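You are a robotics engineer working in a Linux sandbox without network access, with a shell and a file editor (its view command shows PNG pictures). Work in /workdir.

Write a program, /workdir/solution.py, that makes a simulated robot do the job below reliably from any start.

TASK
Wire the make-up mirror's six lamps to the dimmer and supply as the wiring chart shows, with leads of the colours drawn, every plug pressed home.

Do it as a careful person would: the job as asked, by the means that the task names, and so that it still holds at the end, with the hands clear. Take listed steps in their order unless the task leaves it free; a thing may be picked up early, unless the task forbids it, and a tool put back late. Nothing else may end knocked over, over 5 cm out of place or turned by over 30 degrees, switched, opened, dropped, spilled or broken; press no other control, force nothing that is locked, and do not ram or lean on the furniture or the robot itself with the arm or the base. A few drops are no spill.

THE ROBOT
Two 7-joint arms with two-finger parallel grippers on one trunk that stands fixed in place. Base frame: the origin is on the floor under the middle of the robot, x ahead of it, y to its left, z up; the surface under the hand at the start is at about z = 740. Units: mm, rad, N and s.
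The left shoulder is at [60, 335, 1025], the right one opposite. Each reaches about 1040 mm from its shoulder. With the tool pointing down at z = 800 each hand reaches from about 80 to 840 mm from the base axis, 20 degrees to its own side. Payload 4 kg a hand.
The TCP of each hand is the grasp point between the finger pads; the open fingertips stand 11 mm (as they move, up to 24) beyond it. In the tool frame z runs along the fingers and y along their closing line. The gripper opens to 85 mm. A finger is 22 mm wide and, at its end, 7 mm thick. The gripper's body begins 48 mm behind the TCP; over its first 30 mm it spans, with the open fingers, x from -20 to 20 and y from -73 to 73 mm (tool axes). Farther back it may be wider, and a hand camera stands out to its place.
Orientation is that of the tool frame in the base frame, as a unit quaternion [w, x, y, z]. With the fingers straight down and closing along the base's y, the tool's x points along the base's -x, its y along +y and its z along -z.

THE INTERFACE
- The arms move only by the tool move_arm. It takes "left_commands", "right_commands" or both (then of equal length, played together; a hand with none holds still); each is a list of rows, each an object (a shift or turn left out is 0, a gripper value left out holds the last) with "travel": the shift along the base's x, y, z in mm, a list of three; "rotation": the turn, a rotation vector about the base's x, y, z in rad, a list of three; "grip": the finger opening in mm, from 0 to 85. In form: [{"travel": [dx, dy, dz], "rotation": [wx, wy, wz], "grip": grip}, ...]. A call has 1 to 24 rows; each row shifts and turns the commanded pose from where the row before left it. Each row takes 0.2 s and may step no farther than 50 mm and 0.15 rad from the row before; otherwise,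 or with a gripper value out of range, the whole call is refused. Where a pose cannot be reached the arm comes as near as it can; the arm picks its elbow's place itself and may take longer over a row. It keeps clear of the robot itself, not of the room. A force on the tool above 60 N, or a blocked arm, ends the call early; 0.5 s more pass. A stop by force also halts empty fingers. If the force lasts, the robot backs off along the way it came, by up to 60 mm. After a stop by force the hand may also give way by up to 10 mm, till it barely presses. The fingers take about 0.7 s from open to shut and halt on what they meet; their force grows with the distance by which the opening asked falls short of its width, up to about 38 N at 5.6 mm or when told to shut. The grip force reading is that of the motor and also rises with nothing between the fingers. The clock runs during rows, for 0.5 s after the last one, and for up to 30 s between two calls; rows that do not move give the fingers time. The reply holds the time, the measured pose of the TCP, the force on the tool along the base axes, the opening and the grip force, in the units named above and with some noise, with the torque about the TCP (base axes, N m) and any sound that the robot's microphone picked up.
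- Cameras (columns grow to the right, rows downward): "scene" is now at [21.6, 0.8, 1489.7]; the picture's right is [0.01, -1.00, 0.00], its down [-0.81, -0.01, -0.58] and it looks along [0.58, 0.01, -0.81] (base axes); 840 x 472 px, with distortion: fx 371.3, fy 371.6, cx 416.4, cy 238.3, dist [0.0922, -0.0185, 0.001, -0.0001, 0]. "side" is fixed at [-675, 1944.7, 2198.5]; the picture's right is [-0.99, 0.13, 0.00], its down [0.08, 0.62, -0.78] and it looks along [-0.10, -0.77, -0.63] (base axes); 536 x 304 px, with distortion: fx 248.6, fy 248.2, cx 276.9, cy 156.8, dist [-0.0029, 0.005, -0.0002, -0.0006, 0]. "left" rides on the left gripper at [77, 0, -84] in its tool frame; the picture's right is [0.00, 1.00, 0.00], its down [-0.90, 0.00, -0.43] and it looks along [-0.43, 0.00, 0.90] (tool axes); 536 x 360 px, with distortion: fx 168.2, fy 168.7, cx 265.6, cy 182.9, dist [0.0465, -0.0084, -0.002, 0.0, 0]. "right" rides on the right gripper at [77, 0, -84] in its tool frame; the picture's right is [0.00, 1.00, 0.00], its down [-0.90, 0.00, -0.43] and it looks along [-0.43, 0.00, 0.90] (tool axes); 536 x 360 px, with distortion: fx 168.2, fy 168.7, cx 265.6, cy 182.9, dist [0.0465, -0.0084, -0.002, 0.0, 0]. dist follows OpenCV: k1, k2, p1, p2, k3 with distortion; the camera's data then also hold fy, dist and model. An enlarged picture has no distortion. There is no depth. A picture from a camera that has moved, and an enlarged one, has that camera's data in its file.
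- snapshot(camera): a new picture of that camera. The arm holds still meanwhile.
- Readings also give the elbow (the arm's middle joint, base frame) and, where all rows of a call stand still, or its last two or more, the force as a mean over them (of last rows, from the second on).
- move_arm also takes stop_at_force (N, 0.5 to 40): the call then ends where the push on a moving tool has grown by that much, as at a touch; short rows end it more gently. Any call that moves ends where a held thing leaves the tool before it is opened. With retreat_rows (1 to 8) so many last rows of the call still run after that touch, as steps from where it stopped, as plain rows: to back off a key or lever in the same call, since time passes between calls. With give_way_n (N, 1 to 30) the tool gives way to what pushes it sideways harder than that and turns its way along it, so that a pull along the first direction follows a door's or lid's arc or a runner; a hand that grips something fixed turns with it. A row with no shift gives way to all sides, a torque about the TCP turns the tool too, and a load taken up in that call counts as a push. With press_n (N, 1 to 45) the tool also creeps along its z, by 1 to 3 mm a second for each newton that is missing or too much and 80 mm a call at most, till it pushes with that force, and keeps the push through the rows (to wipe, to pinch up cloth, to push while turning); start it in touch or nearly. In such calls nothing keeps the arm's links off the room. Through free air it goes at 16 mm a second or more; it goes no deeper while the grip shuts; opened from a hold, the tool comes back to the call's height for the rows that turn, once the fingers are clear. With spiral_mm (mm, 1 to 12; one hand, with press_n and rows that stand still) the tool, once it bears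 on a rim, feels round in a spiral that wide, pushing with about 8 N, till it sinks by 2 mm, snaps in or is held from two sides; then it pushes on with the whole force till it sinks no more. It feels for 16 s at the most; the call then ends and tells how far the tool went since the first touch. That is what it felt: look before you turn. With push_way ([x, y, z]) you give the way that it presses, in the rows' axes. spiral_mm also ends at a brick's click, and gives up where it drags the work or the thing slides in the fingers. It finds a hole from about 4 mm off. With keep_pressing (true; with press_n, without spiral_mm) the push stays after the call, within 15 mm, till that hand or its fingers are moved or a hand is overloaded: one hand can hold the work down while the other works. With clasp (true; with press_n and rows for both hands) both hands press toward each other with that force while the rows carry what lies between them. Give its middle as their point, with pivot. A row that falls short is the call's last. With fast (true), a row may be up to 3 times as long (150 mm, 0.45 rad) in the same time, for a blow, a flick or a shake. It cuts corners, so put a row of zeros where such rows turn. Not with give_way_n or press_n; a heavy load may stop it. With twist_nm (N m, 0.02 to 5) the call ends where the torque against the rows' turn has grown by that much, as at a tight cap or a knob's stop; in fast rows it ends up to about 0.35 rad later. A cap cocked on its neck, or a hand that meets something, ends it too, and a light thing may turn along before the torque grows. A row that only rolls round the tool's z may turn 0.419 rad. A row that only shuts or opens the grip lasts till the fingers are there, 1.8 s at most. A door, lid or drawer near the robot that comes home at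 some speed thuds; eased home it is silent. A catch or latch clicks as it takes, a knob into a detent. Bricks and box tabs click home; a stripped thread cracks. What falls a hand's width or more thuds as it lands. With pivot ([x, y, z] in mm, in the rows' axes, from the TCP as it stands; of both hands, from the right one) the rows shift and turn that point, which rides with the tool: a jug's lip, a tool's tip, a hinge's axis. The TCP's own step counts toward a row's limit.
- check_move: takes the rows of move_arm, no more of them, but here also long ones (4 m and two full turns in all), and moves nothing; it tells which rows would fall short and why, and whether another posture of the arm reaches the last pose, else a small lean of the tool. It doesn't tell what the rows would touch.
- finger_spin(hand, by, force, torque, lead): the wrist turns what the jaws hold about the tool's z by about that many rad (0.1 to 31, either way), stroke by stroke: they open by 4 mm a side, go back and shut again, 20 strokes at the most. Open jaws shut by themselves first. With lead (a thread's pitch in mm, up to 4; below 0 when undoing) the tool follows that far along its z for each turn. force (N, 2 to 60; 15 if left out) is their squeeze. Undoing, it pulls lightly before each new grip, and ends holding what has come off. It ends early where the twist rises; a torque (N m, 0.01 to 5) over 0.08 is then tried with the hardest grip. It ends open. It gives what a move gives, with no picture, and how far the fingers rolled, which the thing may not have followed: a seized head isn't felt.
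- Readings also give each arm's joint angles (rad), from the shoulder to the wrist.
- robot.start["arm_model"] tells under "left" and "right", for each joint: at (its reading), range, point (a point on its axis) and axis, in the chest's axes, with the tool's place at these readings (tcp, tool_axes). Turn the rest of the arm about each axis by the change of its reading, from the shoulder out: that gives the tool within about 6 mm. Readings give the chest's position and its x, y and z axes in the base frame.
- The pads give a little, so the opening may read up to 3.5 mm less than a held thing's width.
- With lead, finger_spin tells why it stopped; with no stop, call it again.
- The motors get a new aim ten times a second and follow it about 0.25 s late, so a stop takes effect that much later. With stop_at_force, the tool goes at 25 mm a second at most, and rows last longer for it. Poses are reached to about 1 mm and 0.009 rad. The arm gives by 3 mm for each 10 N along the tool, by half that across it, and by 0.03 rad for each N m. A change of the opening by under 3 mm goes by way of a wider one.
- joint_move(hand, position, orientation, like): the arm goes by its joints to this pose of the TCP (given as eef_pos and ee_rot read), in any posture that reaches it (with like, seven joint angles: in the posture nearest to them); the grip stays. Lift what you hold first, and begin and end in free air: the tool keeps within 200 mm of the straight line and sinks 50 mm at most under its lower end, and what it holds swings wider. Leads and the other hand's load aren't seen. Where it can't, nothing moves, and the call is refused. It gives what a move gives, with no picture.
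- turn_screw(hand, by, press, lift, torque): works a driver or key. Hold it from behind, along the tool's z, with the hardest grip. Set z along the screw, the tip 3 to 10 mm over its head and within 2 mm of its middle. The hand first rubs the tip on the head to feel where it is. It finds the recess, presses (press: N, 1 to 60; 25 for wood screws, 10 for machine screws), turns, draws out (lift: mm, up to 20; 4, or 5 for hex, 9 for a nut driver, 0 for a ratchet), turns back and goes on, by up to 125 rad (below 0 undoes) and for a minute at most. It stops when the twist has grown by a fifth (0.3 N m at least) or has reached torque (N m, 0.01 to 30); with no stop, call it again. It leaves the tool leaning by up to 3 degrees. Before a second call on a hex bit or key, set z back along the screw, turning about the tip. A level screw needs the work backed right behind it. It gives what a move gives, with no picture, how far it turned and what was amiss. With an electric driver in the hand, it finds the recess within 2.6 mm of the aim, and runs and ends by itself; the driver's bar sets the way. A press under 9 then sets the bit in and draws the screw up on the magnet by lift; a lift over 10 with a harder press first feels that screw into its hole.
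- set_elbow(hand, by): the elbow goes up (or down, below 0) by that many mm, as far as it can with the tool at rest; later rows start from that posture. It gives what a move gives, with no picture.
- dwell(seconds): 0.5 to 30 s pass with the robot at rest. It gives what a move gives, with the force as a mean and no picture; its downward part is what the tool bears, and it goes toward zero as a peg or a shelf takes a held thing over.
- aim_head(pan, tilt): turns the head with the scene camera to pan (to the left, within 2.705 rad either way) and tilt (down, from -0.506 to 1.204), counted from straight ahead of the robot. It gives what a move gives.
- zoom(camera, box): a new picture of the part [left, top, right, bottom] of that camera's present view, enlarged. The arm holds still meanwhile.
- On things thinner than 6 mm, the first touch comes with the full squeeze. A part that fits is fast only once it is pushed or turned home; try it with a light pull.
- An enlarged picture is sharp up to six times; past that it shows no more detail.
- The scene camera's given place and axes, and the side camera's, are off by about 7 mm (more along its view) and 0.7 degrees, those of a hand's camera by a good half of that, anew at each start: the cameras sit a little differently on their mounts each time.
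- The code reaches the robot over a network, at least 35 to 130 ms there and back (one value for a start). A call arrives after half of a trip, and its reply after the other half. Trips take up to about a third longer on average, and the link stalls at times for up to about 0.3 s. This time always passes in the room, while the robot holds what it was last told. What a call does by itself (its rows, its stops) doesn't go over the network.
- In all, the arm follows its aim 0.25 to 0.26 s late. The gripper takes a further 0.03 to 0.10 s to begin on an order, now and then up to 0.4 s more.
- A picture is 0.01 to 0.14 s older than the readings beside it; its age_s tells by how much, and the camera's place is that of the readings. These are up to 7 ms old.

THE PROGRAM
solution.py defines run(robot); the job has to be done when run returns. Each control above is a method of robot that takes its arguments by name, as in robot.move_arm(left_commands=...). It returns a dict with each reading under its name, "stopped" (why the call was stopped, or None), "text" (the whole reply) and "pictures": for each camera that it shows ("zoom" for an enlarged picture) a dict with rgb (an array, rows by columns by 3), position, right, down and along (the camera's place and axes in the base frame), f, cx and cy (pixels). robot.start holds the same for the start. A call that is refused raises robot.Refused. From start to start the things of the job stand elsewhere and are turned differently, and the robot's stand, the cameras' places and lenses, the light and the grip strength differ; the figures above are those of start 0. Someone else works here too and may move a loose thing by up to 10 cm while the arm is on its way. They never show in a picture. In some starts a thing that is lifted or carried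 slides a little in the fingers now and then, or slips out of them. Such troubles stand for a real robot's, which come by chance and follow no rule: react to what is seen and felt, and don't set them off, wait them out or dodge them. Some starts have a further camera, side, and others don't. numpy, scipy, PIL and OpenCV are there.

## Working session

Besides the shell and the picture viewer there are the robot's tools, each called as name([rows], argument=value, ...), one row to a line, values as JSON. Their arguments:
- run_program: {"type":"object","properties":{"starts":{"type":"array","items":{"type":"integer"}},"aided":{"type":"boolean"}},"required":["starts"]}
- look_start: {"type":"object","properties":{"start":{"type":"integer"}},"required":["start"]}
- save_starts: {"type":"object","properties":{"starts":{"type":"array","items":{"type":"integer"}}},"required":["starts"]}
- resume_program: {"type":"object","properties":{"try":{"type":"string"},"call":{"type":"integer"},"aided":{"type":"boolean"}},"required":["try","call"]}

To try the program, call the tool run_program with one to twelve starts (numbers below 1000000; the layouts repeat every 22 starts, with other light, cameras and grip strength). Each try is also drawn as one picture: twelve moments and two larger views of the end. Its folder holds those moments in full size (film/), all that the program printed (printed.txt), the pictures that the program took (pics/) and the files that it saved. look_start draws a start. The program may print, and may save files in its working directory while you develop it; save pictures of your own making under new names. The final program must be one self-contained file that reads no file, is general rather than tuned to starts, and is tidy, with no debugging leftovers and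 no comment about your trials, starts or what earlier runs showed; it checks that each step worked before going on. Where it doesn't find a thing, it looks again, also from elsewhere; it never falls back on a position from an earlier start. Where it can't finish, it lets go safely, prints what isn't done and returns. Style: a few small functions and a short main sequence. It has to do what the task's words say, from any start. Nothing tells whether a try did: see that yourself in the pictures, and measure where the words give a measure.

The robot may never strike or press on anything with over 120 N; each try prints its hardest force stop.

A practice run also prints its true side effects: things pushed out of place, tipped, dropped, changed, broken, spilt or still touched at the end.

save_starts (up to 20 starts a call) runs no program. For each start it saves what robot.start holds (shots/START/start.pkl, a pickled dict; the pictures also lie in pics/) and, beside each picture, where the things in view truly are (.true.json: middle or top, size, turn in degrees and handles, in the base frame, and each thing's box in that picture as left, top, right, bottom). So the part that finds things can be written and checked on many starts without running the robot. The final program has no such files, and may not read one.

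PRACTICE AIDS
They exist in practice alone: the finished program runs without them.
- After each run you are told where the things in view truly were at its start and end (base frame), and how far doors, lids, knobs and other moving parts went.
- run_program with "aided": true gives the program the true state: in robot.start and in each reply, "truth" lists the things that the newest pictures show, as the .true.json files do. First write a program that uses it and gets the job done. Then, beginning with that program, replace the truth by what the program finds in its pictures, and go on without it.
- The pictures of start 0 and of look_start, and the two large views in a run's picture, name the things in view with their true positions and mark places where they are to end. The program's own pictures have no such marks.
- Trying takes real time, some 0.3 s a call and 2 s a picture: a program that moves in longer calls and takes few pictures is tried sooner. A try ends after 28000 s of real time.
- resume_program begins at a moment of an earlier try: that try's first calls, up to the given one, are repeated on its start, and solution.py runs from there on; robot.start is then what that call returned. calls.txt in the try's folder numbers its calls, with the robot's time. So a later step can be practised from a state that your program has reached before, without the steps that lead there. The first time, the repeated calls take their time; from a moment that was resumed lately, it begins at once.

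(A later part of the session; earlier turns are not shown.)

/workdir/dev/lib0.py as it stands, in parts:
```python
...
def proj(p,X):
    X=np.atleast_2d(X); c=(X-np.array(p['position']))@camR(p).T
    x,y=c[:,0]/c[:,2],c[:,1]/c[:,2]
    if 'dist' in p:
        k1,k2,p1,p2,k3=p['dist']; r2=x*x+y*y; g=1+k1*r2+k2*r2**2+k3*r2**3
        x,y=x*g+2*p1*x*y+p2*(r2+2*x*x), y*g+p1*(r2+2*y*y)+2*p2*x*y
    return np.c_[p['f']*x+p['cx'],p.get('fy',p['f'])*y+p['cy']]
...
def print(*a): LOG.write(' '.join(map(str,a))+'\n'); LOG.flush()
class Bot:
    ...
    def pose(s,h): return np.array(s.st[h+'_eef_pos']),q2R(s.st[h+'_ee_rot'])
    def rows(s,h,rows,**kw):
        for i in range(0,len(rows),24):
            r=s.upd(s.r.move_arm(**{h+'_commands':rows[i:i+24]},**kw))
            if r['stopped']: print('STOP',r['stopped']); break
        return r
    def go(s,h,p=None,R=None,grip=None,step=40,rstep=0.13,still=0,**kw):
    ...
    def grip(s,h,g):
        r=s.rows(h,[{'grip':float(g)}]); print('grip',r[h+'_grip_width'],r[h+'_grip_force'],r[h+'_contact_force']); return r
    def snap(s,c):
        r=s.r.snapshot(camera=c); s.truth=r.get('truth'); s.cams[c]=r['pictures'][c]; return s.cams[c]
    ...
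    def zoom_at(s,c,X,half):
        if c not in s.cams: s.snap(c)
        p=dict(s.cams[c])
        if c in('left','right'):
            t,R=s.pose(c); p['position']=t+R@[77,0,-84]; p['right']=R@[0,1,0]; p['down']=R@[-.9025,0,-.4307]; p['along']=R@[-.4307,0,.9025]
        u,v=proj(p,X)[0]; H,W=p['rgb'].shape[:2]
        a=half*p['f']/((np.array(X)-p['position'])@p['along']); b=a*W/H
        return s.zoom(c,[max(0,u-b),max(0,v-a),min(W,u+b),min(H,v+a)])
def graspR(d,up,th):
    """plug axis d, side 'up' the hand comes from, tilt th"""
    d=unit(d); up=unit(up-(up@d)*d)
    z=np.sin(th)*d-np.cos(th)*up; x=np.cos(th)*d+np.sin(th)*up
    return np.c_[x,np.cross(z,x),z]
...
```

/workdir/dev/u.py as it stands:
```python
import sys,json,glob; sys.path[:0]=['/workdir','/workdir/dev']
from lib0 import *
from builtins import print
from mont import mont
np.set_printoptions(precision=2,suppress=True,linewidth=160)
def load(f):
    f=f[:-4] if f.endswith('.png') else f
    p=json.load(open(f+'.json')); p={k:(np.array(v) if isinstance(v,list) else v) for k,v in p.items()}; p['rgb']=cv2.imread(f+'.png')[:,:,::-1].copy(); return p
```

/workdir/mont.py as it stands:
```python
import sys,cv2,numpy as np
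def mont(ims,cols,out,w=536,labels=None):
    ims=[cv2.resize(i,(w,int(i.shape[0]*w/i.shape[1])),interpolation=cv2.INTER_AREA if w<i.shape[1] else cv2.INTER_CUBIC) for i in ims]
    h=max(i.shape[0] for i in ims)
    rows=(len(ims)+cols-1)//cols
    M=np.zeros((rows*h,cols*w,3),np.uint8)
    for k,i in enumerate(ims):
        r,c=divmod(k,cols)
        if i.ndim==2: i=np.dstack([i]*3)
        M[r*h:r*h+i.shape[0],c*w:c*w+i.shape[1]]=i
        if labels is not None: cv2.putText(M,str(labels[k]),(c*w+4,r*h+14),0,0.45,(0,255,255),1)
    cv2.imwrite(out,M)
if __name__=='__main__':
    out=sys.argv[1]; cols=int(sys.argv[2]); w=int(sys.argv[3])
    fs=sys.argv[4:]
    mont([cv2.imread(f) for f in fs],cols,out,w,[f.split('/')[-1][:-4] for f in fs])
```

```bash
cd /workdir; cat > dev/e4.py <<'E'
def near(B,X):
    return [(t['centre'],t['tilt']) for t in B.st['truth'] if 'plug' in t['name'] and np.linalg.norm(np.array(t['centre'])-X)<150]
def run(robot):
    B=Bot(robot); h='right'; th=np.radians(45)
    R=graspR(-Z,np.array([-1,0,0.]),th)
    S=np.array([499.2,-163.8,774.3]); off=np.array([19.9,0,-30.1])
    B.go('left',[470,-30,860],graspR(-Z,np.array([-.3,1,0.]),th))
    B.go(h,S-off+[0,0,20],R,step=20,still=2)
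    B.go(h,S-off+[0,0,3],R,step=20,still=2)
    B.snap('left'); B.zoom_at('left',S,30); B.zoom_at(h,S,25)
    def rep(r): print(r['time'],np.round(B.pose(h)[0]+off-S,1),r[h+'_contact_force'],r[h+'_wrist_torque'],r[h+'_grip_width'],near(B,S),[l for l in r['text'].split('\n') if not l.startswith(('left_','right_','time','chest','head')) and 'allow' not in l])
    for i in range(22):
        r=B.rows(h,[{'travel':[0,0,-1]}]+[{'travel':[0,0,0]}]*3); rep(r)
        if r[h+'_contact_force'][2]>25: break
    B.zoom_at('left',S,30); B.zoom_at(h,S,25)
    for i in range(20):
        r=B.rows(h,[{'travel':[0,0,1.5]}]+[{'travel':[0,0,0]}]*3); rep(r)
        if (B.pose(h)[0]+off-S)[2]>2: break
    B.zoom_at('left',S,30); B.zoom_at(h,S,25); B.snap(h)
E
cat dev/lib0.py dev/e4.py > solution.py
```

```text
(no output)
```

resume_program(try="005_start0", call=17, aided=true)

```text
start 0: the program ran to its end; ended at 78 s after 47 calls; force stops 0; side effects: ml white1 a is still touched; picture: runs/009_start0/film.png
truly, at the start (base frame, mm): red link lead middle [781.0, 303.0, 743.0]; red barrel plug middle [744.0, 236.0, 745.0], turned -17.0 degrees; red barrel plug middle [787.0, 227.0, 745.0], turned 176.0 degrees; blue link lead middle [613.0, 367.0, 742.0]; blue barrel plug middle [578.0, 278.0, 745.0], turned -8.0 degrees; blue barrel plug middle [622.0, 272.0, 745.0], turned 171.0 degrees; white link lead middle [412.0, 252.0, 743.0]; white barrel plug middle [361.0, 203.0, 745.0], turned -33.0 degrees; white barrel plug middle [399.0, 182.0, 745.0], turned 157.0 degrees; white link lead middle [421.0, -347.0, 743.0]; white barrel plug middle [395.0, -280.0, 745.0], turned 7.0 degrees; white barrel plug middle [439.0, -278.0, 745.0], turned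 178.0 degrees; white link lead middle [564.0, -404.0, 743.0]; white barrel plug middle [518.0, -350.0, 745.0], turned 27.0 degrees; white barrel plug middle [558.0, -333.0, 745.0], turned -162.0 degrees; white link lead middle [657.0, -440.0, 743.0]
truly, at the end (base frame, mm): red barrel plug middle [744.0, 236.0, 745.0], turned -17.0 degrees; red barrel plug middle [787.0, 227.0, 745.0], turned 176.0 degrees; blue link lead middle [613.0, 367.0, 742.0]; blue barrel plug middle [578.0, 278.0, 745.0], turned -8.0 degrees; white link lead middle [412.0, 252.0, 743.0]; white barrel plug middle [361.0, 203.0, 745.0], turned -33.0 degrees; white barrel plug middle [399.0, 182.0, 745.0], turned 157.0 degrees; white link lead middle [539.0, -160.0, 807.0]; white barrel plug middle [499.0, -163.0, 800.0], turned 168.0 degrees; white barrel plug middle [494.0, -103.0, 780.0], turned 59.0 degrees; white link lead middle [564.0, -404.0, 743.0]; white barrel plug middle [518.0, -350.0, 745.0], turned 27.0 degrees; white barrel plug middle [558.0, -333.0, 745.0], turned -162.0 degrees; white link lead middle [657.0, -440.0, 743.0]; white barrel plug middle [627.0, -375.0, 745.0], turned 11.0 degrees; white barrel plug middle [671.0, -370.0, 745.0], turned -179.0 degrees
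```

```bash
cd /workdir; D=$(ls -d runs/* | tail -1); cat $D/log.txt;  python3 mont.py v/a.png 4 440 $(ls $D/pics/*.png | grep -v /000_)
```

```text
left go [470. -30. 860.] err [ 1.6 -0.7  1.5] [-0.004 -0.001 -0.003] F [0.0, 0.3, -0.2] q [-0.079, 0.768, -0.7, 2.058, 1.15, -0.162, 2.899] t 21.9
right go [ 479.3 -163.8  824.4] err [ 0.2 -0.3 -0.9] [ 0.    -0.     0.004] F [0.3, 0.6, -0.6] q [0.443, 0.7, -0.326, 2.468, 2.318, 0.93, 0.201] t 24.8
right go [ 479.3 -163.8  807.4] err [0.4 0.  0.8] [ 0.    -0.     0.004] F [0.6, -0.5, -0.6] q [0.445, 0.759, -0.326, 2.468, 2.351, 0.981, 0.162] t 26.0
28.1 [0.6 0.  2.9] [0.2, 0.2, -0.8] [0.01, -0.01, 0.03] 10.8 [([499.0, -164.0, 799.0], 2), ([493.0, -103.0, 780.0], 86)] []
29.5 [0.3 1.  1.9] [0.1, 0.1, 0.0] [0.01, 0.03, 0.0] 10.8 [([499.0, -163.0, 798.0], 2), ([493.0, -103.0, 780.0], 87)] []
30.9 [0.4 1.1 0.8] [0.4, 0.0, 0.0] [0.0, 0.0, -0.01] 10.8 [([499.0, -163.0, 797.0], 2), ([493.0, -103.0, 780.0], 88)] []
32.4 [ 1.6  0.8 -0.1] [-0.4, 0.4, -0.4] [0.02, 0.01, 0.01] 10.8 [([500.0, -163.0, 796.0], 2), ([493.0, -103.0, 780.0], 88)] []
33.8 [ 1.7  0.8 -0.1] [1.2, -0.3, -0.7] [-0.04, -0.05, 0.03] 10.8 [([500.0, -163.0, 796.0], 2), ([493.0, -103.0, 780.0], 88)] []
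35.3 [ 0.2  0.7 -1.2] [0.8, -1.5, 0.8] [-0.04, -0.05, -0.03] 10.8 [([499.0, -163.0, 794.0], 2), ([493.0, -103.0, 780.0], 88)] []
36.8 [ 0.2  0.6 -1.5] [0.0, -0.4, 5.0] [-0.02, -0.08, -0.04] 10.8 [([499.0, -163.0, 794.0], 2), ([493.0, -103.0, 780.0], 88)] []
38.2 [ 0.2  0.5 -1.7] [-0.9, -0.4, 4.4] [0.0, -0.07, 0.01] 10.8 [([499.0, -163.0, 794.0], 2), ([493.0, -104.0, 780.0], 88)] []
39.7 [ 0.4  0.4 -2.1] [-2.5, -1.2, 6.1] [-0.04, -0.11, 0.01] 10.8 [([499.0, -163.0, 794.0], 2), ([493.0, -104.0, 780.0], 88)] []
41.1 [ 0.3 -0.6 -4.1] [-2.2, -2.7, 4.0] [-0.06, -0.04, -0.04] 10.8 [([499.0, -164.0, 792.0], 3), ([493.0, -104.0, 780.0], 90)] []
42.6 [ 0.3 -0.6 -4.6] [-1.6, -2.4, 6.1] [-0.09, -0.08, -0.05] 10.8 [([499.0, -164.0, 791.0], 3), ([493.0, -104.0, 780.0], 90)] []
44.0 [ 0.3 -0.5 -5.1] [-1.9, -2.8, 7.8] [-0.09, -0.11, -0.03] 10.8 [([499.0, -164.0, 791.0], 3), ([493.0, -104.0, 780.0], 90)] []
45.5 [ 0.2 -0.4 -5.6] [-2.8, -3.9, 9.5] [-0.07, -0.07, -0.08] 10.8 [([499.0, -164.0, 790.0], 3), ([493.0, -104.0, 780.0], 90)] []
47.0 [ 0.2 -0.4 -5.6] [-3.6, -3.5, 11.6] [-0.1, -0.13, -0.09] 10.8 [([499.0, -164.0, 790.0], 3), ([493.0, -104.0, 780.0], 90)] []
48.4 [ 0.2 -0.4 -5.6] [-3.6, -4.4, 12.6] [-0.13, -0.11, -0.08] 10.8 [([499.0, -164.0, 790.0], 3), ([493.0, -104.0, 780.0], 90)] []
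49.8 [-0.1 -0.4 -5.6] [-3.5, -3.9, 15.0] [-0.06, -0.07, -0.11] 10.8 [([499.0, -164.0, 790.0], 3), ([493.0, -104.0, 780.0], 90)] []
51.3 [-0.1 -0.4 -5.6] [-4.0, -3.6, 16.9] [-0.1, -0.07, -0.09] 10.8 [([499.0, -164.0, 790.0], 3), ([493.0, -104.0, 780.0], 90)] []
52.7 [-0.1 -0.4 -5.6] [-4.8, -3.7, 18.7] [-0.08, -0.02, -0.1] 10.8 [([499.0, -164.0, 790.0], 3), ([493.0, -104.0, 780.0], 90)] []
54.2 [-0.1 -0.4 -5.6] [-6.2, -4.0, 22.5] [-0.1, -0.05, -0.08] 10.8 [([499.0, -164.0, 790.0], 3), ([493.0, -104.0, 780.0], 90)] []
55.6 [-0.2 -0.4 -5.7] [-6.5, -3.7, 23.5] [-0.13, -0.09, -0.07] 10.8 [([499.0, -164.0, 790.0], 2), ([493.0, -104.0, 780.0], 90)] []
57.1 [-0.2 -0.4 -5.7] [-6.4, -3.9, 25.5] [-0.11, -0.09, -0.11] 10.8 [([499.0, -164.0, 790.0], 2), ([493.0, -104.0, 780.0], 90)] []
58.8 [-0.2 -0.4 -5.6] [-5.1, -3.3, 21.5] [-0.09, -0.07, -0.08] 10.8 [([499.0, -164.0, 790.0], 3), ([493.0, -104.0, 780.0], 90)] []
60.3 [-0.1 -0.4 -5.6] [-4.5, -2.9, 18.6] [-0.07, -0.12, -0.08] 10.8 [([499.0, -164.0, 790.0], 3), ([493.0, -104.0, 780.0], 90)] []
61.8 [-0.1 -0.4 -5.6] [-4.2, -3.5, 14.4] [-0.11, -0.11, -0.09] 10.8 [([499.0, -164.0, 790.0], 3), ([493.0, -104.0, 780.0], 90)] []
63.2 [ 0.  -0.4 -5.6] [-2.9, -4.1, 12.6] [-0.1, -0.11, -0.1] 10.8 [([499.0, -164.0, 790.0], 3), ([493.0, -104.0, 780.0], 90)] []
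64.6 [ 0.1 -0.4 -5.5] [-1.2, -2.3, 9.8] [-0.08, -0.06, -0.05] 10.8 [([499.0, -164.0, 790.0], 3), ([493.0, -104.0, 780.0], 90)] []
66.1 [ 0.1 -0.4 -5.5] [-1.3, -2.5, 7.7] [-0.08, -0.05, -0.06] 10.8 [([499.0, -164.0, 790.0], 3), ([493.0, -104.0, 780.0], 90)] []
67.5 [ 0.2 -0.4 -5.4] [-0.4, -3.0, 2.0] [-0.03, -0.07, -0.06] 10.8 [([499.0, -164.0, 790.0], 3), ([493.0, -104.0, 780.0], 90)] []
69.0 [ 0.3 -0.4 -5.4] [0.1, -2.7, 1.1] [-0.12, 0.01, -0.04] 10.8 [([499.0, -164.0, 790.0], 3), ([493.0, -104.0, 780.0], 90)] []
70.5 [ 0.4 -0.4 -5.3] [2.5, -2.3, -2.9] [-0.07, 0.01, -0.02] 10.8 [([499.0, -164.0, 790.0], 3), ([493.0, -104.0, 780.0], 90)] []
71.9 [ 0.6 -0.7 -4.9] [1.9, -1.4, -3.7] [-0.07, 0.02, -0.03] 10.8 [([499.0, -164.0, 791.0], 4), ([493.0, -104.0, 780.0], 90)] []
73.3 [ 0.2 -0.7 -1.2] [1.1, -2.0, 0.2] [-0.1, 0.04, -0.03] 10.8 [([499.0, -164.0, 795.0], 3), ([493.0, -104.0, 780.0], 90)] []
74.8 [1.4 0.6 0.6] [-0.3, -0.6, -0.5] [0.0, 0.01, 0.01] 10.8 [([500.0, -163.0, 797.0], 3), ([493.0, -103.0, 780.0], 89)] []
76.2 [0.5 0.5 1.7] [-0.2, 0.2, -1.0] [0.02, 0.02, 0.02] 10.8 [([499.0, -163.0, 798.0], 3), ([493.0, -103.0, 780.0], 90)] []
77.7 [0.3 0.8 3.8] [0.4, 0.0, -0.2] [0.02, -0.02, 0.06] 10.8 [([499.0, -163.0, 800.0], 3), ([494.0, -103.0, 780.0], 90)] []
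```

View /workdir/v/a.png

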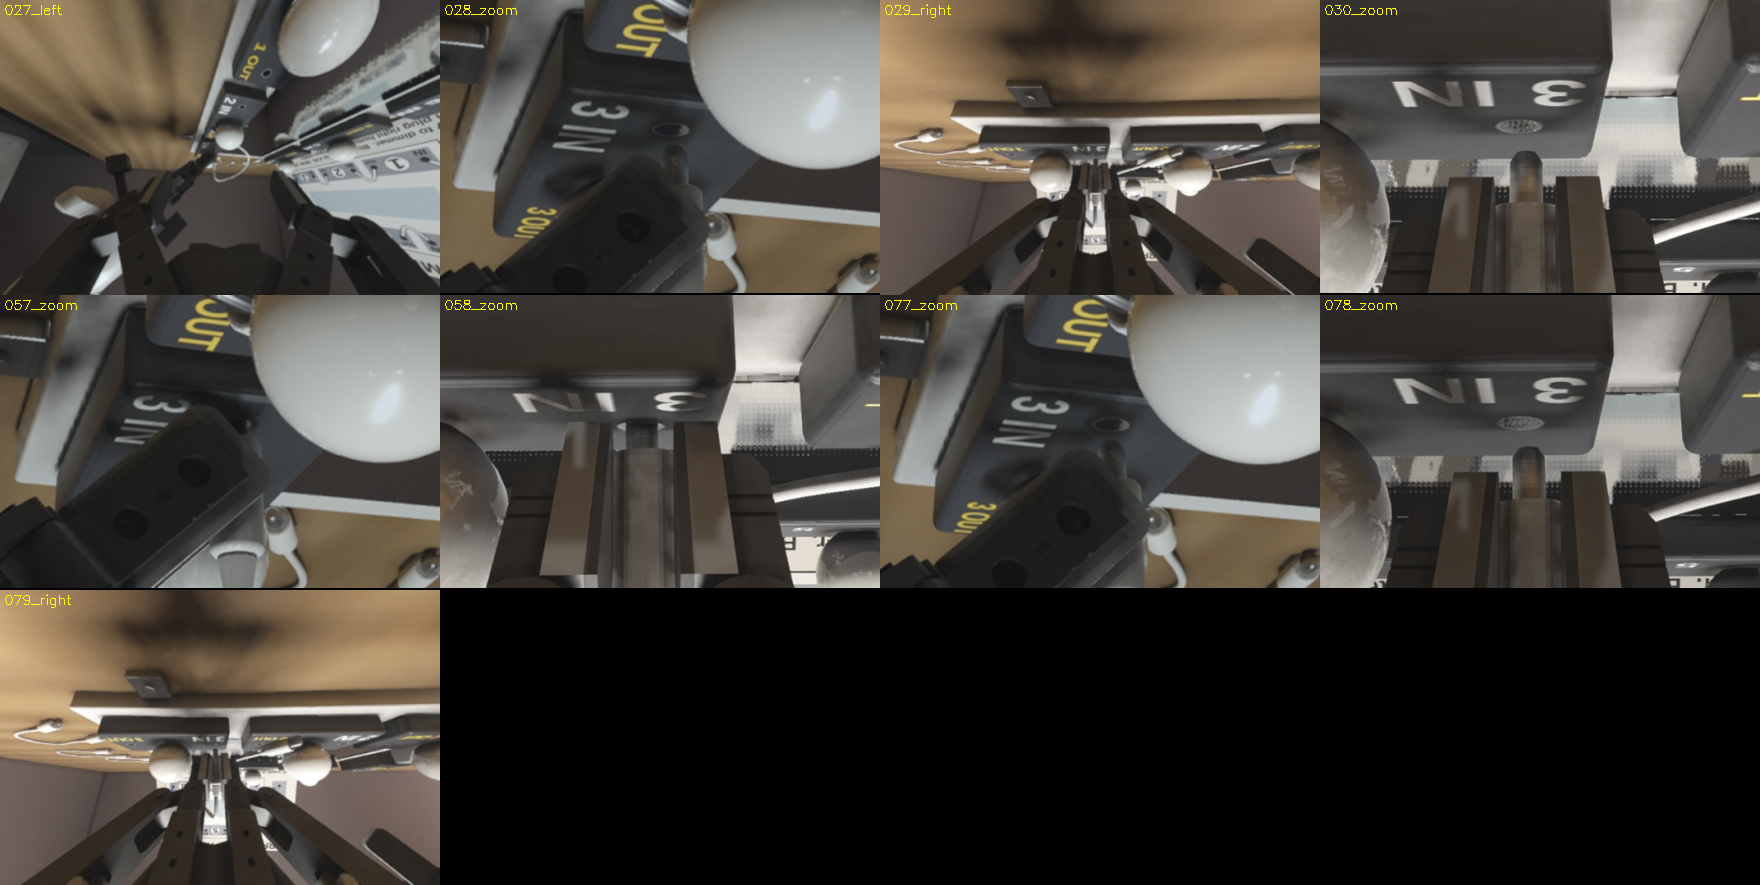

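```bash
cd /workdir; grep -n "4[4-7]\.. s" runs/009_start0/calls.txt; cat > dev/e5.py <<'E'
def near(B,X):
    return [(t['centre'],t['tilt']) for t in B.st['truth'] if 'plug' in t['name'] and np.linalg.norm(np.array(t['centre'])-X)<50]
def run(robot):
    B=Bot(robot); h='right'; th=np.radians(45)
    S=np.array([499.2,-163.8,774.3]); off=np.array([19.9,0,-30.1])
    def rep(r): print(r['time'],np.round(B.pose(h)[0]+off-S,1),r[h+'_contact_force'],r[h+'_grip_width'],near(B,S),[l for l in r['text'].split('\n') if not l.startswith(('left_','right_','time','chest','head')) and 'allow' not in l])
    st=[{'travel':[0,0,0]}]
    B.snap('left')
    rep(B.grip(h,18)); rep(B.rows(h,[{'travel':[3,0,8]}]+st*2)); rep(B.grip(h,0))
    off=S+[0,0,-5.5]-B.pose(h)[0]; print(off)
    for i in range(22):
        r=B.rows(h,[{'travel':[0,0,-1]}]+st*3); rep(r)
        if r[h+'_contact_force'][2]>30: break
    B.zoom_at('left',S,30); B.zoom_at(h,S,25)
    for i in range(20):
        r=B.rows(h,[{'travel':[0,0,2]}]+st*3); rep(r)
        if (B.pose(h)[0]+off-S)[2]>2: break
    for d in ([1.5,0],[0,1.5],[-2.5,0],[0,-2.5],[4,0],[-3,3]):
        print('offset',d)
        B.go(h,S-off+[d[0],d[1],3],still=2)
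        rep(B.rows(h,st*4,press_n=25,spiral_mm=6,push_way=[0,0,-1]))
        B.zoom_at(h,S,25)
        rep(B.rows(h,[{'travel':[0,0,2]}]*12))
E
cat dev/lib0.py dev/e5.py > solution.py
```

```text
36:36 44.0 s move_arm
37:37 45.5 s move_arm
38:38 47.0 s move_arm
```

resume_program(try="009_start0", call=37, aided=true)

```text
start 0: the program ran to its end; ended at 157 s after 64 calls; force stops 0; side effects: ml white1 a is still touched; picture: runs/010_start0/film.png
truly, at the start (base frame, mm): red link lead middle [781.0, 303.0, 743.0]; red barrel plug middle [744.0, 236.0, 745.0], turned -17.0 degrees; red barrel plug middle [787.0, 227.0, 745.0], turned 176.0 degrees; blue link lead middle [613.0, 367.0, 742.0]; blue barrel plug middle [578.0, 278.0, 745.0], turned -8.0 degrees; blue barrel plug middle [622.0, 272.0, 745.0], turned 171.0 degrees; white link lead middle [412.0, 252.0, 743.0]; white barrel plug middle [361.0, 203.0, 745.0], turned -33.0 degrees; white barrel plug middle [399.0, 182.0, 745.0], turned 157.0 degrees; white link lead middle [421.0, -347.0, 743.0]; white barrel plug middle [395.0, -280.0, 745.0], turned 7.0 degrees; white barrel plug middle [439.0, -278.0, 745.0], turned 178.0 degrees; white link lead middle [564.0, -404.0, 743.0]; white barrel plug middle [518.0, -350.0, 745.0], turned 27.0 degrees; white barrel plug middle [558.0, -333.0, 745.0], turned -162.0 degrees; white link lead middle [657.0, -440.0, 743.0]
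truly, at the end (base frame, mm): red barrel plug middle [744.0, 236.0, 745.0], turned -17.0 degrees; red barrel plug middle [787.0, 227.0, 745.0], turned 176.0 degrees; blue link lead middle [613.0, 367.0, 742.0]; blue barrel plug middle [578.0, 278.0, 745.0], turned -8.0 degrees; white link lead middle [412.0, 252.0, 743.0]; white barrel plug middle [361.0, 203.0, 745.0], turned -33.0 degrees; white barrel plug middle [399.0, 182.0, 745.0], turned 157.0 degrees; white link lead middle [540.0, -165.0, 826.0]; white barrel plug middle [498.0, -164.0, 811.0], turned 168.0 degrees; white barrel plug middle [511.0, -107.0, 783.0], turned 70.0 degrees; white link lead middle [564.0, -404.0, 743.0]; white barrel plug middle [518.0, -350.0, 745.0], turned 27.0 degrees; white barrel plug middle [558.0, -333.0, 745.0], turned -162.0 degrees; white link lead middle [657.0, -440.0, 743.0]; white barrel plug middle [627.0, -375.0, 745.0], turned 11.0 degrees; white barrel plug middle [671.0, -370.0, 745.0], turned -179.0 degrees
```

```bash
cd /workdir; D=$(ls -d runs/* | tail -1); cat $D/log.txt;  python3 mont.py v/a.png 4 350 $(ls $D/pics/*zoom.png | grep -v /000_)
```

```text
grip 18.5 0.1 [-1.1, 2.0, -0.2]
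46.7 [-0.5 -0.4 -5.7] [-1.1, 2.0, -0.2] 18.5 [([499.0, -165.0, 790.0], 3)] []
47.9 [ 2.9  0.5 -1.3] [-0.4, 0.4, -1.1] 18.5 [([499.0, -165.0, 790.0], 3)] []
grip 10.8 37.4 [0.6, -3.0, 0.4]
49.0 [ 3.6 -0.5 -1.1] [0.6, -3.0, 0.4] 10.8 [([499.0, -164.0, 790.0], 4)] []
[ 16.3   0.5 -34.5]
50.4 [ 0.   0.  -5.5] [-0.2, -1.4, 2.9] 10.8 [([499.0, -164.0, 790.0], 4)] []
51.9 [ 0.  -0.1 -5.5] [-0.3, -3.6, 5.2] 10.8 [([499.0, -164.0, 790.0], 4)] []
53.3 [-0.1 -0.1 -5.6] [-2.2, -2.8, 6.9] 10.8 [([499.0, -164.0, 790.0], 4)] []
54.8 [-0.1 -0.1 -5.6] [-1.5, -3.2, 8.5] 10.8 [([499.0, -164.0, 790.0], 4)] []
56.2 [-0.1 -0.1 -6. ] [-1.6, -3.9, 10.4] 10.8 [([499.0, -164.0, 790.0], 4)] []
57.6 [-0.3  0.  -8.3] [-1.5, -4.0, 8.2] 10.8 [([499.0, -164.0, 788.0], 4)] []
59.1 [-0.2 -0.1 -9.3] [-2.1, -3.4, 7.9] 10.8 [([499.0, -164.0, 787.0], 4)] ['heard: snap']
60.7 [-0.2 -0.1 -9.3] [-1.7, -3.0, 8.4] 10.8 [([499.0, -164.0, 787.0], 4)] []
62.2 [-0.3 -0.1 -9.8] [-1.7, -4.2, 9.8] 10.7 [([499.0, -165.0, 786.0], 4)] []
63.6 [-0.4 -0.1 -9.8] [-2.8, -4.3, 12.6] 10.7 [([499.0, -165.0, 786.0], 3)] []
65.1 [-0.4 -0.1 -9.9] [-2.9, -3.5, 15.2] 10.7 [([499.0, -165.0, 786.0], 3)] []
66.6 [-0.5 -0.1 -9.9] [-3.9, -4.0, 15.9] 10.7 [([499.0, -165.0, 786.0], 3)] []
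68.0 [-0.5 -0.1 -9.9] [-4.3, -4.6, 18.5] 10.7 [([499.0, -165.0, 786.0], 3)] []
69.5 [-0.5 -0.1 -9.9] [-4.8, -4.1, 21.7] 10.7 [([499.0, -165.0, 786.0], 3)] []
70.9 [-0.6 -0.1 -9.9] [-4.8, -4.8, 22.6] 10.7 [([499.0, -165.0, 786.0], 3)] []
72.4 [ -0.6  -0.1 -10. ] [-7.8, -5.9, 25.6] 10.7 [([499.0, -165.0, 786.0], 3)] []
73.8 [ -0.6  -0.1 -10. ] [-7.5, -5.1, 26.3] 10.7 [([499.0, -165.0, 786.0], 3)] []
75.3 [ -0.6  -0.1 -10. ] [-8.4, -5.0, 29.6] 10.7 [([499.0, -165.0, 786.0], 3)] []
76.7 [ -0.6  -0.1 -10. ] [-9.8, -5.4, 31.7] 10.7 [([499.0, -165.0, 786.0], 3)] []
78.6 [ -0.6  -0.1 -10. ] [-5.6, -5.7, 27.0] 10.7 [([499.0, -165.0, 786.0], 3)] []
80.0 [ -0.6  -0.1 -10. ] [-5.3, -5.2, 23.7] 10.7 [([499.0, -165.0, 786.0], 3)] []
81.5 [-0.5 -0.1 -9.9] [-4.3, -4.3, 19.6] 10.7 [([499.0, -165.0, 786.0], 3)] []
83.0 [-0.4 -0.1 -9.9] [-4.1, -5.1, 15.9] 10.7 [([499.0, -165.0, 786.0], 3)] []
84.4 [-0.3  0.  -9.8] [-2.0, -5.1, 11.4] 10.7 [([499.0, -165.0, 786.0], 4)] []
85.9 [-0.3  0.  -9.8] [-1.2, -3.8, 6.8] 10.7 [([499.0, -165.0, 786.0], 4)] []
87.4 [-0.2  0.  -9.7] [0.1, -4.1, 3.1] 10.7 [([499.0, -165.0, 786.0], 4)] []
88.8 [-0.1 -0.1 -9.7] [0.9, -1.8, 0.5] 10.7 [([499.0, -165.0, 786.0], 4)] []
90.3 [ 0.  -0.1 -9.6] [3.0, -1.8, -0.6] 10.7 [([499.0, -165.0, 786.0], 4)] []
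91.7 [ 0.  -0.1 -9.4] [2.0, -0.7, -3.1] 10.7 [([499.0, -165.0, 786.0], 4)] []
93.2 [ 0.2 -0.3 -7.2] [2.7, -1.0, -2.2] 10.7 [([499.0, -165.0, 789.0], 4)] []
94.6 [ 0.4  0.  -1.2] [0.4, -2.9, 0.0] 10.7 [([499.0, -164.0, 795.0], 4)] ['heard: pop']
96.1 [0.2 0.9 0.7] [0.2, -0.2, -0.7] 10.7 [([499.0, -163.0, 797.0], 4)] []
97.5 [0.3 0.8 3.1] [0.5, 0.0, 0.6] 10.7 [([500.0, -163.0, 799.0], 4)] []
offset [1.5, 0]
right go [ 484.4 -164.3  811.8] err [-0.2 -0.2  0. ] [0. 0. 0.] F [0.6, 0.0, 0.2] q [0.438, 0.744, -0.321, 2.456, 2.34, 0.955, 0.183] t 98.8
STOP stopped in row 4 (right hand): it sank and bears again, or is held from two sides; the commanded pose is now the measured one
102.3 [ -1.2  -0.2 -10.3] [0.9, -0.4, -0.4] 10.7 [([499.0, -165.0, 786.0], 2)] ['the right tool went since the first touch: [-1.6, 0.0, -6.7]', 'heard: snap', 'stopped in row 4 (right hand): it sank and bears again, or is held from two sides; the commanded pose is now the measured one']
105.5 [-0.4 -0.2 13.8] [-0.2, -1.1, -0.8] 10.7 [([499.0, -165.0, 810.0], 2)] ['heard: pop']
offset [0, 1.5]
right go [ 482.9 -162.8  811.8] err [-0.1  0.3 -0.3] [0. 0. 0.] F [0.0, -0.1, 0.1] q [0.466, 0.787, -0.332, 2.477, 2.344, 1.059, 0.131] t 106.8
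STOP stopped in row 4 (right hand): it sank and bears again, or is held from two sides; the commanded pose is now the measured one
110.2 [ -1.3   0.  -10.6] [-0.5, 0.5, 1.0] 10.7 [([499.0, -165.0, 787.0], 2)] ['the right tool went since the first touch: [-1.6, -1.3, -7.8]', 'heard: snap', 'stopped in row 4 (right hand): it sank and bears again, or is held from two sides; the commanded pose is now the measured one']
113.4 [-1.2  0.1 13.8] [0.4, 0.4, -0.3] 10.7 [([499.0, -165.0, 811.0], 2)] ['heard: pop']
offset [-2.5, 0]
right go [ 480.4 -164.3  811.8] err [ 1.   0.4 -0.6] [0. 0. 0.] F [0.3, -0.3, 0.3] q [0.487, 0.824, -0.333, 2.496, 2.346, 1.141, 0.091] t 114.6
STOP stopped in row 4 (right hand): it sank and bears again, or is held from two sides; the commanded pose is now the measured one
118.4 [ -2.8  -0.3 -11.2] [0.5, 0.6, 0.2] 10.7 [([498.0, -165.0, 787.0], 1)] ['the right tool went since the first touch: [-1.1, -0.3, -6.0]', 'heard: snap', 'stopped in row 4 (right hand): it sank and bears again, or is held from two sides; the commanded pose is now the measured one']
121.6 [-1.6 -0.7 13.1] [0.7, -0.2, 0.0] 10.7 [([499.0, -165.0, 811.0], 1)] ['heard: pop']
offset [0, -2.5]
right go [ 482.9 -166.8  811.8] err [-1.1  0.7 -0.8] [ 0.     0.002 -0.   ] F [0.8, 0.6, 0.4] q [0.499, 0.871, -0.332, 2.517, 2.372, 1.237, 0.037] t 122.8
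STOP stopped in row 4 (right hand): it sank and bears again, or is held from two sides; the commanded pose is now the measured one
126.8 [ -3.3  -0.7 -11.9] [0.4, -0.3, 0.4] 10.7 [([498.0, -165.0, 787.0], 1)] ['the right tool went since the first touch: [-2.4, 1.0, -8.1]', 'heard: snap', 'stopped in row 4 (right hand): it sank and bears again, or is held from two sides; the commanded pose is now the measured one']
130.2 [-2.2 -1.1 11.2] [0.0, 0.4, 0.1] 10.7 [([499.0, -165.0, 810.0], 1)] ['heard: pop']
offset [4, 0]
right go [ 486.9 -164.3  811.8] err [-0.7  0.2  0.3] [-0.001 -0.     0.002] F [0.1, -0.5, 0.0] q [0.014, 1.391, -1.141, 2.512, 2.354, 1.977, 0.609] t 131.4
STOP stopped in row 4 (right hand): it sank and bears again, or is held from two sides; the commanded pose is now the measured one
145.2 [ -3.8  -0.6 -12.4] [-0.4, -0.3, 1.7] 10.7 [([497.0, -165.0, 787.0], 2)] ['the right tool went since the first touch: [-7.4, -0.7, -8.5]', 'heard: snap', 'stopped in row 4 (right hand): it sank and bears again, or is held from two sides; the commanded pose is now the measured one']
148.5 [-2.5  0.6 10.9] [0.0, 0.2, 0.3] 10.7 [([499.0, -164.0, 811.0], 2)] ['heard: pop']
offset [-3, 3]
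right go [ 479.9 -161.3  811.8] err [-1.1 -1.4 -0.5] [0. 0. 0.] F [0.8, -0.7, 0.0] q [0.105, 1.393, -1.058, 2.529, 2.347, 2.042, 0.471] t 149.8
STOP stopped in row 4 (right hand): it sank and bears again, or is held from two sides; the commanded pose is now the measured one
153.4 [ -5.1   0.1 -13.5] [-0.2, -0.2, 1.4] 10.7 [([496.0, -165.0, 788.0], 5)] ['the right tool went since the first touch: [-1.2, -0.8, -7.1]', 'stopped in row 4 (right hand): it sank and bears again, or is held from two sides; the commanded pose is now the measured one']
156.6 [-3.8  0.4  9.9] [-0.1, -0.6, -1.1] 10.7 [([498.0, -164.0, 811.0], 5)] []
```

View /workdir/v/a.png

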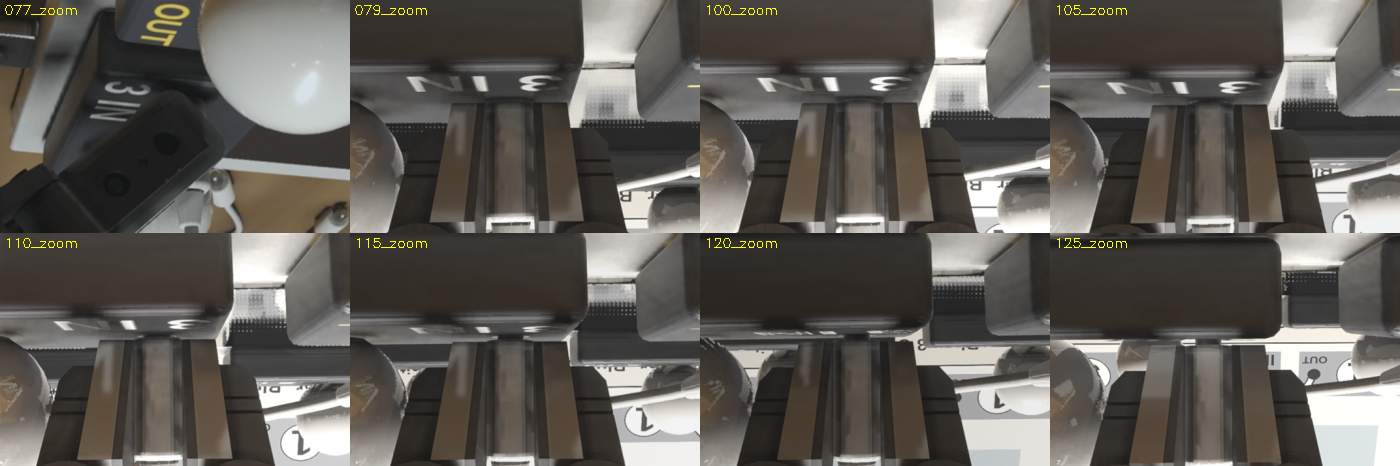

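```bash
cd /workdir/dev; cat > t4.py <<'E'
from u import *
def plan(p,z,x0,x1,y0,y1,res):
    xs=np.arange(x0,x1,res); ys=np.arange(y0,y1,res); a,b=np.meshgrid(xs,ys,indexing='ij')
    uv=proj(p,np.c_[a.ravel(),b.ravel(),np.full(a.size,z)]).reshape(len(xs),len(ys),2).astype(np.float32)
    return cv2.remap(p['rgb'],uv[...,0],uv[...,1],cv2.INTER_LINEAR),xs,ys
BUL=np.array([[x,y] for x in(-100,100) for y in(-125,0,125)])
def mirror(p):
    I,xs,ys=plan(p,795,250,1000,-600,600,3.); g=np.log(I.min(2)+20.).astype(np.float32)
    D=np.clip(cv2.GaussianBlur(g,(0,0),3)-cv2.GaussianBlur(g,(0,0),8),-1,.45)
    best=(-9,)
    for yaw in np.radians(np.arange(-45,46,1.)):
        c,s=np.cos(yaw),np.sin(yaw); o=np.round(BUL@np.array([[c,s],[-s,c]])/3).astype(int)
        S=sum(np.roll(D,(-a,-b),(0,1)) for a,b in o)/6
        i,j=np.unravel_index(S.argmax(),S.shape)
        if S[i,j]>best[0]: best=(S[i,j],xs[i],ys[j],yaw)
    return best
if __name__=='__main__':
  ims=[];L=[]
  for k in range(22):
    st=pickle.load(open(f'/workdir/shots/{k}/start.pkl','rb')); p=st['pictures']['scene']
    s,x,y,yaw=mirror(p); R=Rot.from_rotvec([0,0,yaw]).as_matrix()
    T={}
    for f in glob.glob(f'/workdir/shots/{k}/pics/*.true.json'):
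        for t in json.load(open(f))['things']: T[tuple(t['centre'])]=t
    pl=np.array([c for c,t in T.items() if 'plug' in t['name']]); loc=(pl-[x,y,0])@R
    print(k,'%.2f'%s,x,y,'%.0f'%np.degrees(yaw),'plug x',loc[:,0].min().round(),loc[:,0].max().round(),'y',loc[:,1].min().round(),loc[:,1].max().round(),'reach',max(np.hypot(c[0]-60,abs(c[1])-335) for c in pl).round(),st['head pan, tilt'],st['right_eef_pos'],st['right_elbow'],st['left_joint angles'][6],st['right_joint angles'][6])
    L.append((x,y,yaw,pl))
    a,b=np.meshgrid(np.arange(500,-500,-4.),np.arange(700,-700,-4.),indexing='ij')
    uv=proj(p,np.c_[a.ravel(),b.ravel(),np.full(a.size,740)]@R.T+[x,y,0]).reshape(*a.shape,2).astype(np.float32)
    I=cv2.remap(p['rgb'],uv[...,0],uv[...,1],cv2.INTER_LINEAR)[:,:,::-1].copy(); I[::4,300]=(0,255,0); I[225,::4]=(0,255,0); ims.append(I)
  pickle.dump(L,open('layouts.pkl','wb'))
  mont(ims,6,'/workdir/v/a.png',280,range(22))
E
python3 t4.py
```

```text
0 0.44 592.0 -57.0 -1 plug x -236.0 190.0 y -294.0 335.0 reach 735.0 [0.01, 0.946] [462.2, -286.0, 1037.8] [237.8, -506.6, 1363.6] 2.564 2.382
1 0.43 598.0 -45.0 1 plug x -222.0 223.0 y -224.0 383.0 reach 759.0 [0.03, 0.929] [482.6, -250.1, 1042.9] [248.5, -456.4, 1380.2] 2.306 2.438
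2 0.44 652.0 -27.0 1 plug x -273.0 131.0 y -278.0 382.0 reach 717.0 [-0.002, 0.923] [419.2, -188.9, 1108.4] [176.2, -391.5, 1425.0] 2.609 2.477
3 0.45 607.0 27.0 -1 plug x -263.0 241.0 y -258.0 368.0 reach 794.0 [0.204, 0.97] [447.7, -103.8, 1096.7] [202.7, -297.2, 1421.8] -2.909 2.492
4 0.42 658.0 -123.0 1 plug x -223.0 134.0 y -249.0 368.0 reach 738.0 [-0.089, 0.908] [546.1, -382.0, 1016.4] [270.4, -244.0, 1380.9] 2.484 -2.66
5 0.41 625.0 -33.0 1 plug x -176.0 142.0 y -280.0 383.0 reach 700.0 [-0.038, 0.902] [487.9, -239.3, 1055.8] [244.0, -434.9, 1389.1] 2.562 2.48
6 0.43 619.0 -18.0 0 plug x -225.0 170.0 y -316.0 359.0 reach 729.0 [0.044, 0.953] [505.4, -200.0, 1016.2] [257.2, -383.8, 1391.3] 2.686 2.527
7 0.42 583.0 27.0 1 plug x -154.0 181.0 y -310.0 387.0 reach 699.0 [-0.009, 0.906] [498.8, -215.8, 1013.5] [256.1, -403.7, 1391.2] 2.417 2.501
8 0.43 655.0 72.0 0 plug x -223.0 130.0 y -298.0 361.0 reach 732.0 [0.133, 0.93] [441.5, -128.1, 1041.8] [209.6, -330.3, 1417.7] 2.491 2.45
9 0.39 625.0 -123.0 0 plug x -196.0 175.0 y -246.0 353.0 reach 752.0 [-0.019, 0.901] [474.6, -265.2, 1035.5] [238.0, -465.1, 1382.4] 2.567 2.461
10 0.45 616.0 69.0 0 plug x -265.0 104.0 y -237.0 393.0 reach 669.0 [0.237, 1.002] [441.1, -129.6, 1102.9] [194.3, -323.3, 1424.8] 2.36 2.498
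11 0.41 592.0 12.0 0 plug x -261.0 249.0 y -265.0 385.0 reach 782.0 [0.354, 0.969] [447.4, -106.4, 1108.9] [200.7, -301.4, 1419.0] 2.086 2.498
12 0.42 670.0 21.0 0 plug x -275.0 111.0 y -270.0 347.0 reach 722.0 [0.136, 0.932] [515.1, -173.1, 1040.9] [272.1, -366.8, 1388.7] 2.707 2.491
13 0.45 607.0 -24.0 0 plug x -258.0 108.0 y -308.0 382.0 reach 655.0 [0.061, 0.953] [480.4, -254.2, 1040.7] [244.9, -458.9, 1379.3] 2.644 2.445
14 0.43 625.0 -90.0 0 plug x -256.0 164.0 y -277.0 338.0 reach 736.0 [-0.087, 0.929] [478.1, -258.8, 1084.2] [218.1, -436.5, 1401.5] 2.491 2.559
15 0.44 604.0 72.0 0 plug x -223.0 176.0 y -262.0 350.0 reach 725.0 [0.178, 0.96] [434.7, -149.4, 1083.9] [192.0, -345.0, 1423.4] 2.608 2.485
16 0.41 586.0 27.0 1 plug x -150.0 147.0 y -292.0 364.0 reach 669.0 [0.134, 0.953] [433.0, -154.0, 1082.4] [186.4, -346.4, 1428.4] 2.756 2.503
17 0.44 649.0 -36.0 0 plug x -191.0 109.0 y -294.0 365.0 reach 698.0 [-0.023, 0.913] [482.7, -249.9, 1038.6] [247.5, -456.8, 1378.4] 2.494 2.442
18 0.43 640.0 -78.0 -1 plug x -166.0 136.0 y -302.0 387.0 reach 724.0 [0.026, 0.906] [420.8, -185.7, 1081.8] [174.2, -376.8, 1425.8] 2.531 2.515
19 0.43 673.0 72.0 0 plug x -291.0 71.0 y -268.0 396.0 reach 695.0 [0.143, 0.909] [438.4, -139.1, 1110.2] [186.2, -328.6, 1429.0] 2.365 2.524
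20 0.45 622.0 -27.0 0 plug x -292.0 111.0 y -252.0 361.0 reach 674.0 [0.023, 0.951] [499.0, -215.4, 1034.4] [251.0, -402.0, 1391.8] 2.513 2.515
21 0.44 586.0 18.0 -1 plug x -200.0 190.0 y -290.0 388.0 reach 722.0 [0.07, 0.939] [510.8, -185.1, 1036.8] [265.1, -374.0, 1392.2] 2.503 2.512
```

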